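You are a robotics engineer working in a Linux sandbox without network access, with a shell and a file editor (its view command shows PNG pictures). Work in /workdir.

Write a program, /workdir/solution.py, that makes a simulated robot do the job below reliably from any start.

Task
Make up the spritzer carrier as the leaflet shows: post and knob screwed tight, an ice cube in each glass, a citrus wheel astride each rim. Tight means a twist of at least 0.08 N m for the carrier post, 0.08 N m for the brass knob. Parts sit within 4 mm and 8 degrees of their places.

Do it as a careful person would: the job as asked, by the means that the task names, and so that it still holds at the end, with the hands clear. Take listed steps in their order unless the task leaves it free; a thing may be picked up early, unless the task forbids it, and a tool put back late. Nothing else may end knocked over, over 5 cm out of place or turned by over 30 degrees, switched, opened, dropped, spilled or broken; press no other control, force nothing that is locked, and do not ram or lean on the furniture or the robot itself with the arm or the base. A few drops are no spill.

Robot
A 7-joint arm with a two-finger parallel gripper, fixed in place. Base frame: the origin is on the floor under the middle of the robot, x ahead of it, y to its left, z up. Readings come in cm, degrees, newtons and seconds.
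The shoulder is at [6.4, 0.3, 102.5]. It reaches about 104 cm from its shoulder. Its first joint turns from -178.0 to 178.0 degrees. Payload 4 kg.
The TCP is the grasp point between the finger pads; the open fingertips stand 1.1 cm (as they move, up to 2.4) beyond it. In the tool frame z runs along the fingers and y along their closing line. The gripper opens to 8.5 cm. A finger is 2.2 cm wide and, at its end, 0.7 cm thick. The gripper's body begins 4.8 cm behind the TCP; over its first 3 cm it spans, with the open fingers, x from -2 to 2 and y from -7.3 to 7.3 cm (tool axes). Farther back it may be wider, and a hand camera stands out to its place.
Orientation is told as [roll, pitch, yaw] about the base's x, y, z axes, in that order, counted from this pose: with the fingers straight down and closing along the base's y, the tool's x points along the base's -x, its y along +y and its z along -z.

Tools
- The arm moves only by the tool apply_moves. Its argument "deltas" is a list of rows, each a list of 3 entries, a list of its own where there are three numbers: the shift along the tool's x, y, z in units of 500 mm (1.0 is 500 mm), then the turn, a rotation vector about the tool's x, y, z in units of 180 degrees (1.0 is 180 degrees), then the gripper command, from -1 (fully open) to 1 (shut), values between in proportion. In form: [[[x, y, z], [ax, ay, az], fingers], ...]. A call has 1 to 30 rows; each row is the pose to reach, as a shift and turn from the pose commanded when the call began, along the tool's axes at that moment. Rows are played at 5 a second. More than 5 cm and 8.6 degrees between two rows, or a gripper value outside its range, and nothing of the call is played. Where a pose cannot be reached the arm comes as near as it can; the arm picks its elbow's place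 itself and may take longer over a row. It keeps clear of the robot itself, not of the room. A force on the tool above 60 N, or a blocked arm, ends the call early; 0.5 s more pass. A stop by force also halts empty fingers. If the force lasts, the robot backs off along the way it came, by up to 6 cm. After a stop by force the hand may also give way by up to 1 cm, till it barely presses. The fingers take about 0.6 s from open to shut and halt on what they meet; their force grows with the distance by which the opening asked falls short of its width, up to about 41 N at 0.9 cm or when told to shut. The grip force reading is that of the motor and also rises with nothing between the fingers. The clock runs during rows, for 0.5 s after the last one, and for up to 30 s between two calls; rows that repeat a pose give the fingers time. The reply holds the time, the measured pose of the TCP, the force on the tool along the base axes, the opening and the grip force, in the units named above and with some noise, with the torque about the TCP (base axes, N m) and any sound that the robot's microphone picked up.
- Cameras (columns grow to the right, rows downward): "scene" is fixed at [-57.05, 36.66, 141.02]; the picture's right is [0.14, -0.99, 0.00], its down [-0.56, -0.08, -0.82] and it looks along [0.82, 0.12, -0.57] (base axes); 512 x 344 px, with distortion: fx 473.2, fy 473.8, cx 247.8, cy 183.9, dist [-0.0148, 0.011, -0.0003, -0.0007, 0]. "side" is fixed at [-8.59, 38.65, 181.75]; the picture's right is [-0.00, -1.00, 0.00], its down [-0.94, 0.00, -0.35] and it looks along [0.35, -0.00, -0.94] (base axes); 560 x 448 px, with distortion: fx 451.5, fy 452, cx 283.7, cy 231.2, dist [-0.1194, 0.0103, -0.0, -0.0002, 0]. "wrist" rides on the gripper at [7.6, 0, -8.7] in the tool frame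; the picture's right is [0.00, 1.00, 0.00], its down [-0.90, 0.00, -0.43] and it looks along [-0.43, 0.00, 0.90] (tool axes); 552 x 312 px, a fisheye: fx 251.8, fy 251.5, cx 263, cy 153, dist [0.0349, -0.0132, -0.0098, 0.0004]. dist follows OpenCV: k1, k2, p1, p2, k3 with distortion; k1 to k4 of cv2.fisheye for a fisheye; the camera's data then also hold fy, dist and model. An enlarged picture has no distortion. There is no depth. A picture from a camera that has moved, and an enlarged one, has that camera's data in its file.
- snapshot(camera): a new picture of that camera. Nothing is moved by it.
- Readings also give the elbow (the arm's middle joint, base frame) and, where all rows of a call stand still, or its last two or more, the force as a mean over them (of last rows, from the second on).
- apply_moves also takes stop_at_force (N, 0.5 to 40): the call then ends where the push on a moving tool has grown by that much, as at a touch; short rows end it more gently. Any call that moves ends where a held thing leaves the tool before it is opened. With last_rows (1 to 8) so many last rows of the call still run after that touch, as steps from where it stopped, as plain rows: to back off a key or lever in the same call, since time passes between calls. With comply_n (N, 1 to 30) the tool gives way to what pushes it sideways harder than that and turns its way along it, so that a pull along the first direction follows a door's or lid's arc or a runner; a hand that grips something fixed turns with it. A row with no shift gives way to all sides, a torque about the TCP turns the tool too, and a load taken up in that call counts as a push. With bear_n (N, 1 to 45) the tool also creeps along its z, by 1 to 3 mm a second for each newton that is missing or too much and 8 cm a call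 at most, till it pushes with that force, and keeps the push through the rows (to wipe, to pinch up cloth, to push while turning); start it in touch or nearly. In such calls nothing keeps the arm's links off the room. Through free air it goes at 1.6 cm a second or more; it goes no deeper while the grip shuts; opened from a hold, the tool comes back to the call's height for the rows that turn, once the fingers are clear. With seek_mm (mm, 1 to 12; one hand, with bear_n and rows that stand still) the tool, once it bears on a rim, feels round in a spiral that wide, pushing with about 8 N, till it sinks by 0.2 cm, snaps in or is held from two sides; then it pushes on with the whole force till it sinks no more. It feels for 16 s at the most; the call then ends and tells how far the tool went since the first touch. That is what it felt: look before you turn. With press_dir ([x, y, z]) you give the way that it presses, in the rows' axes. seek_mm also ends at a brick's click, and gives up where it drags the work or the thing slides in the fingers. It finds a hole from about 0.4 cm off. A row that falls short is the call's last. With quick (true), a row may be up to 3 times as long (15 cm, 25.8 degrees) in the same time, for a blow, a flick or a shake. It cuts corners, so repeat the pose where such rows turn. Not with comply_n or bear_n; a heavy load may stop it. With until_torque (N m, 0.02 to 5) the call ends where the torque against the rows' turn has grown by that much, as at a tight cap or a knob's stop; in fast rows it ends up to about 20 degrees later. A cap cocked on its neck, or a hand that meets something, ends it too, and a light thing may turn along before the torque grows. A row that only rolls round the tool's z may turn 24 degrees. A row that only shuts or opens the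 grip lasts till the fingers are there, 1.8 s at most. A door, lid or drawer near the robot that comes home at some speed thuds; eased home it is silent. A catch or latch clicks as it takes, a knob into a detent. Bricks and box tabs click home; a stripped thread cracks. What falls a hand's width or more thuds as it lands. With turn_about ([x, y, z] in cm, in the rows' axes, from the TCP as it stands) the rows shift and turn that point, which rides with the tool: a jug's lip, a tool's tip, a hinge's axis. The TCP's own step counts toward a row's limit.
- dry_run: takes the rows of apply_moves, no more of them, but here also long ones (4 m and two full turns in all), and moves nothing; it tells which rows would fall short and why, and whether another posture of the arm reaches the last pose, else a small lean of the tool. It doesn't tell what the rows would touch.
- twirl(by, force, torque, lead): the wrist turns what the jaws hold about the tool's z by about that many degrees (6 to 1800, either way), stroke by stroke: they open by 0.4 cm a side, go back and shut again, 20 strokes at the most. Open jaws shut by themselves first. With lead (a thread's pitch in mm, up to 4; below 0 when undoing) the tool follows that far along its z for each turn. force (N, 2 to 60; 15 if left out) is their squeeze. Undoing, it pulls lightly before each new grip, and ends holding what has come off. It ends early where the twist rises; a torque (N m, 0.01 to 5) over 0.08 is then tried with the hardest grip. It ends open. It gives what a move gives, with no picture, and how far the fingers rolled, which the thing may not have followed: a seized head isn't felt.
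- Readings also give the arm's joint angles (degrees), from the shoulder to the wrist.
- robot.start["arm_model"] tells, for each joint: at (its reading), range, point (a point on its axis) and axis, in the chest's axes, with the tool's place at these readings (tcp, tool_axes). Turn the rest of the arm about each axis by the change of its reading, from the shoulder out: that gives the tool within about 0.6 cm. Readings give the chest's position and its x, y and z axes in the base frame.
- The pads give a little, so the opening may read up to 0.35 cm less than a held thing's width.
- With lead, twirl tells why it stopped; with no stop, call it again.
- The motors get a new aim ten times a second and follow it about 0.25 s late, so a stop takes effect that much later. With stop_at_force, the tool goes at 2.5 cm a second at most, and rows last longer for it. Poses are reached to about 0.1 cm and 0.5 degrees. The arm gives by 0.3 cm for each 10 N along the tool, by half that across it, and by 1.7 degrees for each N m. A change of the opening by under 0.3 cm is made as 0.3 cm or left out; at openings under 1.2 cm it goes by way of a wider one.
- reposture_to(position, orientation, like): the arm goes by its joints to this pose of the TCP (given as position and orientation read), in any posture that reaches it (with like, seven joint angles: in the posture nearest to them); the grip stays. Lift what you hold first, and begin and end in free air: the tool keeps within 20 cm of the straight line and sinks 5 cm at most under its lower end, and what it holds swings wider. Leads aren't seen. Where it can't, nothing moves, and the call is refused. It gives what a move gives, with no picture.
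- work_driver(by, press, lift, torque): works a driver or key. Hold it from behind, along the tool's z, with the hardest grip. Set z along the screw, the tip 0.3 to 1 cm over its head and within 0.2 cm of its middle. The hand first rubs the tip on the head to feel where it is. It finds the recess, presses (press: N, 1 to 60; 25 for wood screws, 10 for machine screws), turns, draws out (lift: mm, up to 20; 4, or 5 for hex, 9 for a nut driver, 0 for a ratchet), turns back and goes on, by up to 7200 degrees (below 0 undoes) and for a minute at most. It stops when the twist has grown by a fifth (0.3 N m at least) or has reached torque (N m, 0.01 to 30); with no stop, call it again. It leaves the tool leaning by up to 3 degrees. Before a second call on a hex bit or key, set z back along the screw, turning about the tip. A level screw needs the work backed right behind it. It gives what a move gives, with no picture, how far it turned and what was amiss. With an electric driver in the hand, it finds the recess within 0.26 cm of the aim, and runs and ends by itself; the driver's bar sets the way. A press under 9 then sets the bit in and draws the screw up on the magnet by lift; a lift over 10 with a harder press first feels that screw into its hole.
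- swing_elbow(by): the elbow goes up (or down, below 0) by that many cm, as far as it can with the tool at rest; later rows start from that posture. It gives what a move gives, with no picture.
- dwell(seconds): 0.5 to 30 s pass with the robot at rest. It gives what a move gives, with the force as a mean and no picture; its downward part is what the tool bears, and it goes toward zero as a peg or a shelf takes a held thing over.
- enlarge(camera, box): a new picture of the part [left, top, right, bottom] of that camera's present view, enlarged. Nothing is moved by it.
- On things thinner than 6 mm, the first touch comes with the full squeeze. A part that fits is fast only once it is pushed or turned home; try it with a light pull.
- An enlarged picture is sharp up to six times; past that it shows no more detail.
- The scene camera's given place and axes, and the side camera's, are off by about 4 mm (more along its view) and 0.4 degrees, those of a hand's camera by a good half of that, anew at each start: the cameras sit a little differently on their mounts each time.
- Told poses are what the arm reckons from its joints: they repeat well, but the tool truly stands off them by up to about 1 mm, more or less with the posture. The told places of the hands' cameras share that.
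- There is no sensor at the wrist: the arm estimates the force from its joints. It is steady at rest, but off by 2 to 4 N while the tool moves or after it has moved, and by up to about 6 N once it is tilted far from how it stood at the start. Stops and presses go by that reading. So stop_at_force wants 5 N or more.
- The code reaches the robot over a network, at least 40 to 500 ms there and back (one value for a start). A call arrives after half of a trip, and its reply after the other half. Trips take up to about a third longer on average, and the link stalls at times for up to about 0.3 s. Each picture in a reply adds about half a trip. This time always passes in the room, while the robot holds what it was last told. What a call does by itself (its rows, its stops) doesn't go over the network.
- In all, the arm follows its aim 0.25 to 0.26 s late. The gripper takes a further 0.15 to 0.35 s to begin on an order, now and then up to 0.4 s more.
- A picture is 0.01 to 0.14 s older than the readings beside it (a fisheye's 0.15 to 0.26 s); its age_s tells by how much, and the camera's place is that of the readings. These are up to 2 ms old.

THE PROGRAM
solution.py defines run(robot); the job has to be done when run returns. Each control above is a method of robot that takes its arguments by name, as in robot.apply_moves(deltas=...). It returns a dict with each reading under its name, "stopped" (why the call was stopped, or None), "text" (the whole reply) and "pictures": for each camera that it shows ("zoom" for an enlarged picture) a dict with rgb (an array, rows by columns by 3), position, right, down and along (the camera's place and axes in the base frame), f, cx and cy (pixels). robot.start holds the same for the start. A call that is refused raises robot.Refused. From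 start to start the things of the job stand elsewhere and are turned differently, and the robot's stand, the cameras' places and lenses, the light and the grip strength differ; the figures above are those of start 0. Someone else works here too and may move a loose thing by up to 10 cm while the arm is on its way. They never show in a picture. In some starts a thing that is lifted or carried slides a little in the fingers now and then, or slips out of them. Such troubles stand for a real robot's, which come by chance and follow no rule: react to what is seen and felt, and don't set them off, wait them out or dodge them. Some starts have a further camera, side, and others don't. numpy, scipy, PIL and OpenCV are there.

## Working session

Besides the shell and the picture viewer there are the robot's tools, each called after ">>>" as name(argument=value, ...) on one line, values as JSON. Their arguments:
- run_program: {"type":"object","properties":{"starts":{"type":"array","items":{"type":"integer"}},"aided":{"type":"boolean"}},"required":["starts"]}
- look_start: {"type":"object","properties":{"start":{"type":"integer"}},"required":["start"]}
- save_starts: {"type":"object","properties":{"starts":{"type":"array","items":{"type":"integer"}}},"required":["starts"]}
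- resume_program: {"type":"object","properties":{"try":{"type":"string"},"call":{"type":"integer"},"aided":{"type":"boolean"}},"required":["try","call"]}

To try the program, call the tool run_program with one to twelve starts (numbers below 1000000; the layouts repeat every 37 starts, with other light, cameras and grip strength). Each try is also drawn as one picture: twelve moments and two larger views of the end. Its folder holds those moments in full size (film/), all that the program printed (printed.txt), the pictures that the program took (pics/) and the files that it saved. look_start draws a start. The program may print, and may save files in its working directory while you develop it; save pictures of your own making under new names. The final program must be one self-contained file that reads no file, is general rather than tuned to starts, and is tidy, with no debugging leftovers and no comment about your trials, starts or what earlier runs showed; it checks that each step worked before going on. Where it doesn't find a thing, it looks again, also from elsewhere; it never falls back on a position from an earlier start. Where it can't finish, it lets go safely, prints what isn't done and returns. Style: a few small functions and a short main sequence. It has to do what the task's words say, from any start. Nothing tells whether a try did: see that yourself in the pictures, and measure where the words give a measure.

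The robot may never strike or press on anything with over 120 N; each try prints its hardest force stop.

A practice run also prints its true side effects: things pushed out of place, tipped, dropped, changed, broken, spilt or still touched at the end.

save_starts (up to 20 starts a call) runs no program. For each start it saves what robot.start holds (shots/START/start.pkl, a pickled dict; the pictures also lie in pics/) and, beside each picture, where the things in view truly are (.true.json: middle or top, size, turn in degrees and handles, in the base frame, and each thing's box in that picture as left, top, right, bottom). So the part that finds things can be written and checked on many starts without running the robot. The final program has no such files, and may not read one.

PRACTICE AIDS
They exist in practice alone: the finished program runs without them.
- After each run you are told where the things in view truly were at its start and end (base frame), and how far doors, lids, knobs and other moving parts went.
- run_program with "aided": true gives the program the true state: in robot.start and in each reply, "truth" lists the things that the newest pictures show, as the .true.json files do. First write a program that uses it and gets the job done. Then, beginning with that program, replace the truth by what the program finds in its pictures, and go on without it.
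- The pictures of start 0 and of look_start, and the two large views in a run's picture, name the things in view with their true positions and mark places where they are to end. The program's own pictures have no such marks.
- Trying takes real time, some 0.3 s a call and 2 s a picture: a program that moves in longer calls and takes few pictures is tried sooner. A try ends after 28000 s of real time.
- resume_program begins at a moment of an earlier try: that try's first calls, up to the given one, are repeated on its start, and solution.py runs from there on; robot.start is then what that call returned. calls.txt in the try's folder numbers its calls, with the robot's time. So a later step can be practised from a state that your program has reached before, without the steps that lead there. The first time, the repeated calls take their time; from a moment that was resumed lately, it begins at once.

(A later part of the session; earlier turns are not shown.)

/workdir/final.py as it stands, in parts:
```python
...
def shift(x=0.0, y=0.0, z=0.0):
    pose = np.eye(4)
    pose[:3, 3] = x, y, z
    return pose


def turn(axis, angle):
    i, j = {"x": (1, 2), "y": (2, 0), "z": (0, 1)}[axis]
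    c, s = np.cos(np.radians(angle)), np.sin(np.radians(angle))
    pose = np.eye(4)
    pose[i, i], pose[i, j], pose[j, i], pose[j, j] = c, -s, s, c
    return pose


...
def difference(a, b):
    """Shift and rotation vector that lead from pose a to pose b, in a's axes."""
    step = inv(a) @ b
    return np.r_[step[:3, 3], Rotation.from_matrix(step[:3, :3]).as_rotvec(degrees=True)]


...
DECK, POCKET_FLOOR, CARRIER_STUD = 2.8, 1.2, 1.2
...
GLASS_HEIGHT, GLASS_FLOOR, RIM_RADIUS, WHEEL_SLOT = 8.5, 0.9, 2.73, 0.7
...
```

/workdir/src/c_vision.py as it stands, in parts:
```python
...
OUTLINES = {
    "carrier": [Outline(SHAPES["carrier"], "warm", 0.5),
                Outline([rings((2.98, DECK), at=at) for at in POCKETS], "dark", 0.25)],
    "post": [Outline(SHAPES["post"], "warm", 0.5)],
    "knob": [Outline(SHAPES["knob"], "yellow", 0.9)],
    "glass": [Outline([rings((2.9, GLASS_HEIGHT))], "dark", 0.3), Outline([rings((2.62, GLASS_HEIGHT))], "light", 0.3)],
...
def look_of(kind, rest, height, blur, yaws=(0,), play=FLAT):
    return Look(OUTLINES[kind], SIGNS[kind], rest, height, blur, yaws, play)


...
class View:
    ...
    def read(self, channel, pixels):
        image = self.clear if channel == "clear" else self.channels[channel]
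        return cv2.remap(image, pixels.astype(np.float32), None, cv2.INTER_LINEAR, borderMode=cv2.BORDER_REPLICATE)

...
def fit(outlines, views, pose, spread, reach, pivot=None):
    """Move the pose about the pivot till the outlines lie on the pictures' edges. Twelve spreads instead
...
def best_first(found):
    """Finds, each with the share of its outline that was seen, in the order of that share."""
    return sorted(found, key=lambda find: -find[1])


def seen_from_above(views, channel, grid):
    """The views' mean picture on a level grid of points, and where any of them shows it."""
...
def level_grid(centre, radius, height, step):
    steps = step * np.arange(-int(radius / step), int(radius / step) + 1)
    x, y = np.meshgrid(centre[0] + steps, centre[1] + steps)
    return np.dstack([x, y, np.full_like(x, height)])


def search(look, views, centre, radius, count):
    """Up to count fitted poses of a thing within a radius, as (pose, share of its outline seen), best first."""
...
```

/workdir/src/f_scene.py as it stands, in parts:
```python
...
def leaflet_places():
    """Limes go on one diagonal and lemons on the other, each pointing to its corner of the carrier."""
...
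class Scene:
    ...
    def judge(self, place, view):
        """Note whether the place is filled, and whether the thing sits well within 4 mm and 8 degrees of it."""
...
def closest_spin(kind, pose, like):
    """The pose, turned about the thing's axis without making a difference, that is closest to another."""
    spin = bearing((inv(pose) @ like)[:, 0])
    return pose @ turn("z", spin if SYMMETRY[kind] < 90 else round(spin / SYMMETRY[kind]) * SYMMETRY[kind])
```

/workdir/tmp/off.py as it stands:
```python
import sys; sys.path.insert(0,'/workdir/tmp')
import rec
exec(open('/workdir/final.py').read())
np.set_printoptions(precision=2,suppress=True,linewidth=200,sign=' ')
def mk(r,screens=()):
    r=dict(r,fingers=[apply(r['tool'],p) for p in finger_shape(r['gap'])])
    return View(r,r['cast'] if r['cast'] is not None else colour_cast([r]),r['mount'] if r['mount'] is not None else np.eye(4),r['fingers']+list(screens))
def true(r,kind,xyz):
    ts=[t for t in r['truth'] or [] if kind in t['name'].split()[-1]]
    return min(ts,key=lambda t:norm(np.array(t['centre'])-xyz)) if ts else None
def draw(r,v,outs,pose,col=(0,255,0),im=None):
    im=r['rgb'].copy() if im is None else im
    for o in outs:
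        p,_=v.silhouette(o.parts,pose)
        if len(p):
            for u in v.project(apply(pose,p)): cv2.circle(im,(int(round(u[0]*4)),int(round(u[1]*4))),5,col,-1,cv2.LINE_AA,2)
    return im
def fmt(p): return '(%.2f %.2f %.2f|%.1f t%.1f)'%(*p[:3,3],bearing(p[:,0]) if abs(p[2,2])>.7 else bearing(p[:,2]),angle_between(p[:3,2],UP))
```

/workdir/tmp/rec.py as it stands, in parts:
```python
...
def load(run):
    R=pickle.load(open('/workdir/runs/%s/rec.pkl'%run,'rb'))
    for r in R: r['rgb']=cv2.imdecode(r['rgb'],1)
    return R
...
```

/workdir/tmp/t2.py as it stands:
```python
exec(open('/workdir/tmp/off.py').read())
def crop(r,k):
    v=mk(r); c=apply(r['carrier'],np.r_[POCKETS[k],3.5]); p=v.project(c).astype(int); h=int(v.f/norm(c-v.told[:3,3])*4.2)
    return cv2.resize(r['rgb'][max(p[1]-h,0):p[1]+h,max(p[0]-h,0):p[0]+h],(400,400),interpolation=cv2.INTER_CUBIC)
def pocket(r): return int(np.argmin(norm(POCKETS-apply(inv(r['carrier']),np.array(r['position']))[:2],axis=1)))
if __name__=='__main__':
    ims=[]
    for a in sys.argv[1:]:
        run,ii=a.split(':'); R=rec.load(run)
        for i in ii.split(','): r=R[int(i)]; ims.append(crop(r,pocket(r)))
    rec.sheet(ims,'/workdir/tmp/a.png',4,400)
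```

```bash
cd /workdir; cat tmp/rec.py; cat tmp/dev.py; ls runs | tail -80; du -sh runs
```

```text
import pickle,sys,cv2,numpy as np
sys.path.insert(0,'/workdir')
def load(run):
    R=pickle.load(open('/workdir/runs/%s/rec.pkl'%run,'rb'))
    for r in R: r['rgb']=cv2.imdecode(r['rgb'],1)
    return R
def sheet(ims,out,nc=3,size=420):
    t=[]
    for im in ims:
        s=size/max(im.shape[:2]); im=cv2.resize(im,None,fx=s,fy=s,interpolation=cv2.INTER_AREA); c=np.zeros((size,size,3),np.uint8); c[:im.shape[0],:im.shape[1]]=im; t.append(c)
    while len(t)%nc: t.append(np.zeros_like(t[0]))
    cv2.imwrite(out,np.vstack([np.hstack(t[i:i+nc]) for i in range(0,len(t),nc)])[...,::-1])
if __name__=='__main__':
    R=load(sys.argv[1])
    if len(sys.argv)==2:
        print(' '.join('%d:%s'%(i,r['where'][-3]+('/'+r['held'][0] if r['held'] else '')) for i,r in enumerate(R) if 'tour' not in r['where']))
    else:
        ii=[int(a) for a in sys.argv[2].split(',')]
        sheet([R[i]['rgb'] for i in ii],'/workdir/tmp/a.png',int(sys.argv[3]) if len(sys.argv)>3 else 3,int(sys.argv[4]) if len(sys.argv)>4 else 420)
# development wrapper: logs calls, fits and truth; appended after the program
import sys,pickle,time,traceback
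np.set_printoptions(precision=2,suppress=True,linewidth=200,sign=' ')
T0=time.time(); _run=run; REC=[]; DEPTH=[0]; LAST={}
def P(*a): print(' '*DEPTH[0]+' '.join(str(x) for x in a))
def fmt(p): return '(%.2f %.2f %.2f|%.1f t%.1f)'%(*p[:3,3],bearing(p[:,0]) if abs(p[2,2])>.7 else bearing(p[:,2]),angle_between(p[:3,2],UP))
KNOWN=('time','position','orientation','wrist_force','mean force','torque','finger_gap','grasp_force','joint angles','elbow','chest position','chest axes',"joints allow a turn about the tool's z of")
class Proxy:
    def __init__(s,r): s._r=r; s.start=r.start; s.Refused=r.Refused; s.n=0
    def __getattr__(s,name):
        f=getattr(s._r,name)
        def call(**kw):
            r=f(**kw); s.n+=1
            if name=='enlarge':
                LAST['truth']=r.get('truth'); P('#%d pic%d'%(s.n,len(REC)),kw['box'])
                z=dict(r['pictures']['zoom']); z['rgb']=cv2.imencode('.png',z['rgb'])[1]
                REC.append(dict(z,tool=JOB.arm.at,gap=JOB.arm.reply['finger_gap'],truth=r.get('truth'),where=[f.name for f in traceback.extract_stack()[:-1] if f.name not in('w','call')][-6:],
                    held=JOB.held and (JOB.held.kind,JOB.in_hand.copy(),tuple(JOB.grasp)),carrier=JOB.scene.carrier and JOB.scene.carrier.pose.copy(),mount=JOB.scene.mount,cast=JOB.scene.cast,filled=[p.filled for p in JOB.scene.places]))
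            else:
                extra=[l[:110] for l in r['text'].split('\n') if l.split(':')[0] not in KNOWN and l.strip()]
                P('#%d'%s.n,name[:7],len(kw.get('deltas',[])) or '',{k:v for k,v in kw.items() if k not in('deltas','position','orientation','like')} or '','t',r.get('time'),'r%d'%(time.time()-T0),r.get('position'),'F',r.get('wrist_force'),'gap',r.get('finger_gap'),r.get('grasp_force'),'q'+','.join('%d'%q for q in r.get('joint angles',[])),extra or '')
            return r
        return call
def logged(owner,name,before=None,after=None):
    f=getattr(owner,name) if owner else globals()[name]
    def w(*a,**k):
        if before: P(name,before(*a,**k))
        DEPTH[0]+=bool(before)
        try: r=f(*a,**k)
        except Trouble as e:
            if not getattr(e,'told',0): P('TROUBLE in',name,e); e.told=1
            raise
        finally: DEPTH[0]-=bool(before)
        if after and (t:=after(r,*a,**k)): P('->',name,t)
        return r
    setattr(owner,name,w) if owner else globals().__setitem__(name,w)
def true_of(kind,xyz):
    ts=[t for t in LAST.get('truth') or [] if kind in t['name'].split()[-1]]
    if not ts: return ''
    t=min(ts,key=lambda t:norm(np.array(t['centre'])-xyz)); return 'TRUE %s y%s t%s z%s'%(t['centre'],t['yaw'],t['tilt'],t['foot_top_z'])
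_search=search
def search(*a,**k):
    LAST['quiet']=1
    try: r=_search(*a,**k)
    finally: LAST['quiet']=0
    P('search',[k for k,l in OUTLINES.items() if l is a[0].outlines],a[0].height,' '.join('%.0f,%.0f:%.2f'%(*p[:2,3],q) for p,q in r[:8])); return r
logged(None,'fit',after=lambda r,o,v,p,*a,**k: None if LAST.get('quiet') or 1 else '%s q%.2f moved %s'%(fmt(r[0]),r[1],np.r_[r[0][:3,3]-p[:3,3],difference(p,r[0])[3:]]))
logged(Scene,'survey',lambda s:'',lambda r,s:'mount %s carrier %s '%(difference(np.eye(4),s.mount),fmt(s.carrier.pose))+' '.join((t.flavour or t.kind)+fmt(t.pose) for t in s.loose+[s.leaflet]))
logged(Scene,'find_strays',lambda s,k,p:k)
logged(Scene,'adopt',after=lambda r,s,t,v:s.area is not None and '%s %s %s %s'%(t.flavour or t.kind,t.middle,fmt(t.pose),true_of(t.kind,t.middle)))
logged(Scene,'sight',after=lambda r,s,t,*a:qs()[-5:]+'%s %s'%(t.middle,true_of(t.kind,t.middle)))
logged(Scene,'track_carrier',after=lambda r,s,*a,**k:qs()+fmt(s.carrier.pose)+true_of('carrier',s.carrier.middle))
logged(Scene,'judge',after=lambda r,s,p,v:'%s %s %s %s off %s %s'%(p.name,p.filled,p.done,qs(),difference(s.target(p),p.seen),true_of(p.kind,Thing(p.kind,s.target(p)).middle)))
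OFF={}
logged(Scene,'judge',after=lambda r,s,p,v:OFF.__setitem__((p.kind,p.pocket),difference(s.target(p),p.seen)))
logged(Job,'fill',lambda s,p:'==== %s %s'%(p.name,fmt(s.scene.target(p))))
logged(Job,'close_on',lambda s,t,p:'%s %s cost %.1f %s'%(t.kind,fmt(t.pose),p.cost,tuple(p.grasp or ())))
_fit=fit
def fit(*a,**k):
    r=_fit(*a,**k); LAST['q']=(LAST.get('q',[])+['%.2f'%r[1]])[-4:]; return r
def qs():
    q=LAST.pop('q',[]); return 'q'+','.join(q)+' '
logged(Job,'measure_held',after=lambda r,s,*a:qs()+'%s vs plan %s %s'%(Thing(s.held.kind,s.arm.at@s.in_hand).middle,difference(np.eye(4),s.in_hand@s.grasp.tool),true_of(s.held.kind,s.arm.at[:3,3])))
logged(Job,'lower',after=lambda r,s,p,sp:'%.2f'%((s.arm.at@s.in_hand)[2,3]-s.scene.target(p)[2,3]))
logged(Arm,'seek',lambda s:'')
for n in ('put','set_aside','screw','line_up','recover','make_room','turn_ice','shake_ice','reseat'):
    if hasattr(Job,n): logged(Job,n,lambda *a,**k:'')
_init=Job.__init__
def _i(s,r):
    global JOB; JOB=s; _init(s,r)
Job.__init__=_i
def run(robot):
    out=sys.stdout; sys.stdout=open('log.txt','w',buffering=1); t=time.time(); msg=''
    try: _run(Proxy(robot))
    except Exception: traceback.print_exc(file=sys.stdout); msg=traceback.format_exc().strip().split('\n')[-1]
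    pickle.dump(REC,open('rec.pkl','wb')); print('real',time.time()-t); sys.stdout=out
    tr=[];cur=''
    for l in open('log.txt'):
        if '====' in l: cur=l.split('====')[1].split('(')[0].strip()
        if l.strip() in('turn_ice','shake_ice','reseat','seek','make_room'): tr.append(l.strip())
        if 'TROUBLE' in l: tr.append(cur+':'+l.strip()[11:60])
    print(sum(p.done for p in JOB.scene.places),'done',int(time.time()-t),'s',msg,tr,' '.join('%s %.2f/%.0f'%(k[0][0],norm(o[:2]),wrap(o[5],90)) for k,o in sorted(OFF.items()) if k[0] in('cube','wheel')))
051_start88
052_start88
053_start88
054_start88
055_start88
056_start112
056_start130
056_start131
056_start132
056_start134
056_start136
057_start130
058_start130
059_start111
059_start113
059_start114
059_start115
059_start116
059_start117
059_start118
059_start120
060_start113
061_start138
061_start139
061_start142
061_start143
061_start144
061_start145
061_start146
061_start147
062_start145
063_start115
063_start145
064_start113
064_start115
064_start145
065_start115
065_start142
065_start145
065_start61
065_start67
066_start113
066_start120
066_start145
066_start61
066_start67
066_start92
067_start117
067_start120
067_start142
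067_start145
067_start67
069_start113
069_start138
069_start145
069_start92
070_start148
070_start149
070_start150
070_start151
070_start152
070_start153
070_start154
070_start155
070_start156
070_start157
070_start158
070_start159
071_start151
071_start160
071_start161
071_start162
071_start163
071_start164
071_start165
071_start166
071_start167
071_start168
071_start169
071_start170
8.2G	runs
```

```bash
cd /workdir; cat src/b_shapes.py; sed -n 1,400p src/a_geom.py
```

```text
# ---------------------------------------------------------------- shapes
# A shape is a list of convex parts, each given by its corner points. A thing's own frame
# has its origin in the middle of its foot (a wheel's in its hub) and z pointing to its top.

def box(xs, ys, zs):
    return np.array(list(product(xs, ys, zs)), float)


def rings(*profile, at=(0.0, 0.0), n=40):
    """Points on circles, given as (radius, height), round an upright axis."""
    a = np.linspace(0, 2 * np.pi, n, endpoint=False)
    return np.vstack([np.c_[at[0] + r * np.cos(a), at[1] + r * np.sin(a), np.full(n, z)] for r, z in profile])


def rounded_cube(half, radius):
    ball = np.array([p for p in product((-1, 0, 1), repeat=3) if any(p)], float)
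    ball *= radius / norm(ball, axis=1)[:, None]
    inner = (radius - half, half - radius)
    corners = (box(inner, inner, inner)[:, None] + ball).reshape(-1, 3)
    return corners[ConvexHull(corners).vertices]


DECK, POCKET_FLOOR, CARRIER_STUD = 2.8, 1.2, 1.2
POST_HEIGHT, POST_STUD = 12.5, 1.0
GLASS_HEIGHT, GLASS_FLOOR, RIM_RADIUS, WHEEL_SLOT = 8.5, 0.9, 2.73, 0.7
POCKETS = 5.39 * np.array([(1, 1), (-1, 1), (-1, -1), (1, -1)])

SHAPES = {
    "carrier": [box((-9.8, 9.8), (-9.8, 9.8), (0, DECK))],
    "post": [rings((1.48, 0), (1.48, 1.42), (0.88, 2.05)), rings((0.88, 2.05), (0.88, 8.55)),
             rings((0.88, 8.55), (1.27, 9.15), (1.27, POST_HEIGHT)),
             rings((0.36, POST_HEIGHT), (0.36, POST_HEIGHT + POST_STUD))],
    "knob": [rings((1.87, 1.55), (1.87, 2.8), (1.3, 3.05), (0.3, 3.3)), rings((1.18, 0), (1.18, 1.55))],
    "glass": [rings((2.9, 0), (2.9, GLASS_HEIGHT))],
    "cube": [rounded_cube(1.37, 0.2) + 1.4 * UP],
    "wheel": [apply(turn("x", 90), rings((2.38, -0.39), (2.38, 0.39)))],
    "rack": [box((-3, 3), (-3.2, 3.2), (-2.9, -2.4)), box((-0.15, 0.15), (-3.2, 3.2), (-2.4, 0.7))],
    "dish": [box((-4, 4), (-4, 4), (-0.5, 0.7))],
    "leaflet": [np.vstack([box((-21, 21), (0, 0.5), (0,)), box((-21, 21), (14.3, 14.8), (26.5,))]),
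                box((-21, 21), (0, 19.3), (0, 0.3))],
}


def finger_tip(gap):
    """How far the finger tips stand beyond the tool point at this opening."""
    return np.sqrt(32.5 - (gap / 2 - 0.6) ** 2) - 3.28


def finger_shape(gap):
    y, z = gap / 2, finger_tip(gap)
    one = [box((-1.1, 1.1), (y, y + 0.7), (z - 3.8, z)),
           box((-0.8, 0.8), (y + 0.7, y + 1.3), (z - 3.8, z - 0.7)),
           np.vstack([box((-1.4, 1.4), (y, y + 3.1), (z - 4.3,)), box((-1.4, 1.4), (y, y + 1.4), (z - 3.6,)),
                      box((-2, 2), (1.0, 6.9), (-7.3,))])]
    return one + [part * [1, -1, 1] for part in one] + [box((-2, 2), (-3.5, 3.5), (-8.3, -4.8))]
"""Makes up the spritzer carrier: post, knob, four glasses, four ice cubes, four citrus wheels.

Lengths are in cm and angles in degrees. A pose is a 4 x 4 matrix in the base frame.
"""
from collections import Counter, namedtuple
from contextlib import suppress
from functools import cache, partial
from itertools import islice, product

import cv2
import numpy as np
from scipy import ndimage
from scipy.spatial import ConvexHull, KDTree
from scipy.spatial.transform import Rotation

TABLE = 74.0
UP = np.array([0.0, 0.0, 1.0])
inv, norm = np.linalg.inv, np.linalg.norm


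class Trouble(Exception):
    """A step did not work as planned."""


# ---------------------------------------------------------------- geometry

def wrap(angle, period=360.0):
    return (angle + period / 2) % period - period / 2


def heading(angle):
    return np.array([np.cos(np.radians(angle)), np.sin(np.radians(angle)), 0.0])


def bearing(vector):
    return np.degrees(np.arctan2(vector[1], vector[0]))


def angle_between(a, b):
    return np.degrees(np.arccos(np.clip(a @ b / norm(a) / norm(b), -1, 1)))


def corner(a, b, opposite):
    """A triangle's angle between its sides a and b."""
    return np.degrees(np.arccos((a * a + b * b - opposite ** 2) / (2 * a * b)))


def shift(x=0.0, y=0.0, z=0.0):
    pose = np.eye(4)
    pose[:3, 3] = x, y, z
    return pose


def turn(axis, angle):
    i, j = {"x": (1, 2), "y": (2, 0), "z": (0, 1)}[axis]
    c, s = np.cos(np.radians(angle)), np.sin(np.radians(angle))
    pose = np.eye(4)
    pose[i, i], pose[i, j], pose[j, i], pose[j, j] = c, -s, s, c
    return pose


def nudge(six):
    """The pose made of a shift and a rotation vector."""
    pose = shift(*six[:3])
    pose[:3, :3] = cv2.Rodrigues(np.radians(np.asarray(six[3:], float)))[0]
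    return pose


def difference(a, b):
    """Shift and rotation vector that lead from pose a to pose b, in a's axes."""
    step = inv(a) @ b
    return np.r_[step[:3, 3], Rotation.from_matrix(step[:3, :3]).as_rotvec(degrees=True)]


def near(a, b, distance, angle):
    six = difference(a, b)
    return norm(six[:3]) <= distance and norm(six[3:]) <= angle


def straight(a, b, stride):
    """The poses that lead from a to b in steps of at most the stride and 7.5 degrees."""
    six = difference(a, b)
    count = int(max(norm(six[:3]) / stride, norm(six[3:]) / 7.5)) + 1
    return [a @ nudge(six * k / count) for k in range(1, count + 1)]


def apply(pose, points):
    return np.asarray(points) @ pose[:3, :3].T + pose[:3, 3]


def outside(region, points):
    """How far the points lie outside the region's convex outline, seen from above."""
    sides = ConvexHull(region[:, :2]).equations
    return (points[..., :2] @ sides[:, :2].T + sides[:, 2]).max(axis=-1)


def raised(pose, height):
    return shift(z=height) @ pose


def hand(side, lean=0.0):
    """Tool axes with the camera toward the bearing side and the fingers leaning that way."""
    return turn("z", side) @ turn("x", 180) @ turn("y", lean)
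```

```bash
cd /workdir; cat > tmp/t3.py <<'E'
exec(open('/workdir/tmp/t2.py').read().split("if __name__")[0])
import glob,os,pickle
D=[]
for d in sorted(glob.glob('runs/0[67]*')):
    if not os.path.exists(d+'/rec.pkl'): continue
    R=pickle.load(open(d+'/rec.pkl','rb'))
    for i,r in enumerate(R):
        if 'inspect' in r['where'] and 'picture_over' in r['where']:
            k=pocket(r)
            if r['filled'][2+3*k]:
                D.append(dict(r,run=d[5:],i=i,k=k,cube=r['filled'][3+3*k],wheel=r['filled'][4+3*k]))
print(len(D),sum(r['cube'] for r in D))
pickle.dump(D,open('tmp/judge.pkl','wb'))
E
python3 tmp/t3.py; grep -n "judge" runs/071_start161/log.txt | grep cube | head -40
```

```text
848 614
650: -> judge cube True False q0.89,0.89,0.20  off [-0.02  0.1   0.    0.    0.   11.22] 
666: -> judge cube True True q0.89,0.73,0.76  off [-0.02  0.07  0.    0.    0.    0.63] 
694: -> judge cube True False q0.87,0.38,0.40  off [-0.04 -0.5   0.    0.    0.   -0.72] 
721:  -> judge cube False False q0.36,0.42,0.44  off [  0.18   0.64   0.     0.     0.   -12.23] 
757: -> judge cube False False q0.24,0.26,0.22  off [  0.57   0.56   0.     0.     0.    31.59] 
759: -> judge cube False False q0.19,0.15,0.23  off [  0.41   0.68   0.     0.     0.   -28.34] 
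761: -> judge cube False False q0.33,0.40,0.33  off [  0.02   0.67   0.     0.     0.    11.32] 
763: -> judge cube True True q0.89,0.89,0.89  off [-0.01  0.09  0.    0.    0.    0.84] 
814: -> judge cube False False q0.47,0.24,0.20  off [-0.33 -0.18  0.    0.    0.   -0.43] 
850: -> judge cube False False q0.04,0.20,0.11  off [-0.37  0.64  0.    0.    0.   28.83] 
852: -> judge cube False False q0.19,0.23,0.23  off [  0.38   0.82   0.     0.     0.    37.78] 
854: -> judge cube False False q0.47,0.24,0.18  off [-0.34 -0.19  0.    0.    0.   -0.46] 
856: -> judge cube True True q0.89,0.89,0.89  off [-0.02  0.06  0.    0.    0.    0.84] 
907: -> judge cube False False q0.47,0.20,0.22  off [ 0.29 -0.35  0.    0.    0.    1.32] 
943: -> judge cube False False q0.13,0.24,0.22  off [-0.3   0.73  0.    0.    0.   25.86] 
945: -> judge cube False False q0.06,0.15,0.00  off [-0.31  0.57  0.    0.    0.   26.15] 
947: -> judge cube False False q0.47,0.20,0.22  off [ 0.29 -0.34  0.    0.    0.    1.01] 
949: -> judge cube True True q0.89,0.89,0.89  off [-0.01  0.06  0.    0.    0.    0.57] 
1010: -> judge cube False False q0.27,0.20,0.20  off [ 0.22  0.76  0.    0.    0.   -6.7 ] 
1012: -> judge cube False False q0.25,0.15,0.21  off [ 0.02  0.8   0.    0.    0.   -2.97] 
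1014: -> judge cube False False q0.42,0.20,0.18  off [ 0.27  0.38  0.    0.    0.    1.76] 
1016: -> judge cube True True q0.89,0.89,0.89  off [-0.01  0.08  0.    0.    0.    0.77] 
1096: -> judge cube False False q0.07,0.22,0.20  off [-0.13  0.73  0.    0.    0.   23.18] 
1098: -> judge cube False False q0.19,0.06,0.25  off [  0.25   0.74   0.     0.     0.   -28.6 ] 
1100: -> judge cube False False q0.44,0.18,0.18  off [ 0.31 -0.36  0.    0.    0.    1.35] 
1102: -> judge cube True True q0.89,0.69,0.67  off [-0.01  0.08  0.    0.    0.    0.79] 
```

```bash
cd /workdir; sed -n 670,725p runs/071_start161/log.txt | cut -c1-220; cat > tmp/t4.py <<'E'
exec(open('/workdir/tmp/t2.py').read().split("if __name__")[0])
import pickle,time
D=pickle.load(open('tmp/judge.pkl','rb'))
PL=leaflet_places()
out=[]
t0=time.time()
for r in D:
    r=dict(r,rgb=cv2.imdecode(r['rgb'],1)); v=mk(r); k=r['k']
    target=r['carrier']@PL[3+3*k].offset
    old=best_first(fit(OUTLINES['cube'],[v],target@turn('z',y),(0.5,0.5,0,0,0,15),0.7) for y in (0,30,-30))[0]
    look=look_of('cube',shift(z=POCKET_FLOOR+GLASS_FLOOR),POCKET_FLOOR+GLASS_FLOOR+1.4,0.7,range(0,90,10),(0.5,0.5,0,0,0,15))
    new=search(look,[v],target[:3,3],1.5,1)
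    grid=level_grid(target[:2,3],1.3,target[2,3]+1.4,0.1)
    berry=ndimage.gaussian_filter(seen_from_above([v],'berry',grid)[0],3).max()
    cool=seen_from_above([v],'cool',grid)[0].mean()
    o=lambda f:(f[1],*difference(target,closest_spin('cube',f[0],target))[[0,1,5]])
    out.append((r['run'],r['i'],r['cube'],r['wheel'],o(old),o(new[0]) if new else (0,0,0,0),berry,cool))
print(time.time()-t0)
pickle.dump(out,open('tmp/judge_out.pkl','wb'))
E
python3 tmp/t4.py
```

```text
  #456 apply_m 5  t 1247.2 r572 [50.08, 22.26, 87.75] F [2.1, 1.0, 0.1] gap 8.51 0.1 q15,36,-17,90,12,55,107 
  #457 pic136 [203, 68, 322, 186]
  -> sight 0.96 [ 50.13  22.17  75.9 ] 
  #458 apply_m 2  t 1249.6 r574 [50.19, 22.25, 86.23] F [2.5, 3.0, 0.7] gap 4.24 0.1 q15,37,-17,91,13,53,106 
  #459 apply_m 15 {'stop_at_force': 6} t 1253.5 r575 [50.19, 22.15, 78.8] F [1.9, 2.1, 1.2] gap 4.24 0.0 q17,44,-14,95,15,42,105 
  #460 apply_m 5  t 1255.8 r575 [50.18, 22.13, 78.79] F [1.6, 2.7, 1.6] gap 2.64 5.9 q17,44,-14,95,15,42,105 
 #461 apply_m 7  t 1258.1 r576 [50.18, 22.16, 83.09] F [0.5, 0.9, -3.3] gap 2.64 6.8 q16,40,-16,93,13,48,106 
 put 
  line_up 
   #462 apply_m 30  t 1266.0 r580 [41.79, 37.72, 94.73] F [1.8, 0.3, 0.9] gap 2.64 6.0 q59,34,21,79,-12,68,-61 
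   #463 apply_m 7  t 1269.0 r581 [38.93, 41.03, 94.7] F [2.0, 0.9, 1.1] gap 2.64 6.4 q69,36,32,78,-19,70,-102 
   #464 apply_m 3  t 1270.5 r582 [38.92, 40.98, 91.47] F [1.8, 3.0, 0.6] gap 2.64 6.7 q69,37,31,82,-20,65,-101 
   #465 pic137 [206, 45, 419, 259]
   -> track_carrier q0.92 (31.83 43.71 74.00|113.7 t0.0)
   #466 pic138 [220, 143, 305, 228]
   -> measure_held q0.82,0.84,0.84,0.39 [ 38.95  40.95  88.22] vs plan [ 0.04 -0.01  0.39  0.01 -0.01  0.05] 
   #467 apply_m 4  t 1273.5 r584 [38.84, 41.03, 88.95] F [0.7, 2.4, -1.2] gap 2.64 6.2 q68,39,30,84,-21,62,-100 
  #468 apply_m 15 {'stop_at_force': 6} t 1277.5 r586 [38.89, 40.98, 85.97] F [1.8, 2.5, -0.1] gap 2.64 6.7 q68,41,29,86,-22,58,-99 
  -> lower 5.22
  #469 apply_m 5  t 1279.4 r586 [38.89, 40.98, 85.99] F [1.9, 2.5, 0.0] gap 3.0 0.1 q68,41,29,86,-22,58,-99 
  #470 apply_m 7  t 1281.7 r587 [38.9, 40.98, 95.0] F [1.2, 2.7, -1.7] gap 3.0 0.0 q69,35,31,78,-18,70,-102 
 #471 apply_m 9  t 1284.4 r588 [33.71, 43.02, 96.95] F [3.3, 0.8, -0.5] gap 8.51 0.1 q80,31,25,82,-1,66,-78 
 #472 pic139 [147, 30, 378, 260]
 -> track_carrier q0.94 (31.82 43.70 74.00|113.6 t0.0)
 -> judge cube True False q0.87,0.38,0.40  off [-0.04 -0.5   0.    0.    0.   -0.72] 
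 shake_ice 
  close_on glass (38.92 40.92 75.20|113.6 t0.0) cost 0.6 (6.7, 1.7, 5.8, 7.6, 0, 0.0, True, 0, 0)
   #473 apply_m 24  t 1292.2 r592 [38.95, 40.93, 101.05] F [2.4, 1.9, -0.5] gap 8.51 0.1 q45,31,-9,70,5,78,63 
   #474 apply_m 5  t 1294.2 r592 [38.95, 40.88, 91.1] F [2.2, 1.9, 1.9] gap 8.51 0.0 q46,36,-7,81,5,63,63 
   #475 pic140 [191, 53, 335, 197]
   -> sight 0.96 [ 38.93  40.92  79.45] 
   #476 apply_m 2  t 1296.1 r593 [38.95, 40.92, 89.63] F [0.8, 1.5, 0.9] gap 7.64 0.2 q46,37,-8,82,5,60,63 
   #477 apply_m 15 {'stop_at_force': 6} t 1300.0 r594 [38.99, 40.96, 82.12] F [1.0, 2.5, 0.1] gap 7.64 0.0 q46,43,-7,87,6,50,62 
   #478 apply_m 5  t 1302.3 r595 [38.99, 40.97, 82.17] F [0.4, 2.8, 0.8] gap 5.79 24.6 q46,43,-7,87,6,49,62 
  #479 apply_m 29  t 1309.0 r598 [38.91, 40.97, 86.38] F [1.1, 1.2, -2.7] gap 5.79 25.0 q46,39,-7,85,6,55,62 
  put 
   line_up 
    #480 apply_m 2  t 1310.3 r599 [38.94, 40.95, 87.28] F [1.9, 1.0, -3.0] gap 5.79 24.8 q46,38,-8,84,5,56,63 
    #481 pic141 [88, 0, 348, 259]
    -> track_carrier q0.82 (31.82 43.70 74.00|113.6 t0.0)
    #482 pic142 [166, 104, 358, 295]
    -> measure_held q0.97,0.97,0.15,0.16 [ 38.94  40.91  84.5 ] vs plan [-0.03 -0.03  0.09 -0.08 -0.14 -0.14] 
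    #483 apply_m 4  t 1313.2 r602 [38.93, 40.94, 84.43] F [2.2, 2.7, -1.5] gap 5.79 25.1 q46,41,-7,86,6,52,62 
   #484 apply_m 13 {'stop_at_force': 6} t 1316.7 r603 [38.88, 40.99, 82.2] F [0.9, 1.4, 1.3] gap 5.79 24.7 q46,43,-7,86,6,50,62 
   -> lower -0.03
   #485 apply_m 5  t 1320.0 r604 [38.88, 40.99, 82.19] F [1.6, 2.3, -0.9] gap 7.64 0.0 q46,43,-7,86,6,50,62 
   #486 apply_m 7  t 1322.2 r605 [38.91, 40.98, 91.08] F [1.2, 1.7, -2.2] gap 7.64 0.0 q45,36,-9,81,6,63,62 
  #487 apply_m 26  t 1328.4 r606 [33.76, 42.97, 101.25] F [2.7, 2.1, 0.0] gap 8.51 0.1 q78,28,24,77,0,73,-78 
  #488 apply_m 3  t 1330.0 r607 [33.74, 43.0, 96.85] F [1.0, 3.2, -1.1] gap 8.51 0.0 q79,31,25,82,-1,66,-78 
  #489 pic143 [147, 31, 378, 262]
  -> track_carrier q0.94 (31.80 43.71 74.00|113.7 t0.0)
  -> judge cube False False q0.36,0.42,0.44  off [  0.18   0.64   0.     0.     0.   -12.23] 
  TROUBLE in shake_ice the cube is not in its place
Looking again: the cube is not in its place.
recover 
 #490 apply_m 7  t 1332.9 r608 [33.76, 42.95, 105.86] F [1.5, 1.4, -1.3] gap 8.51 0.0 q79,27,25,70,0,81,-77 
43.963454484939575
```

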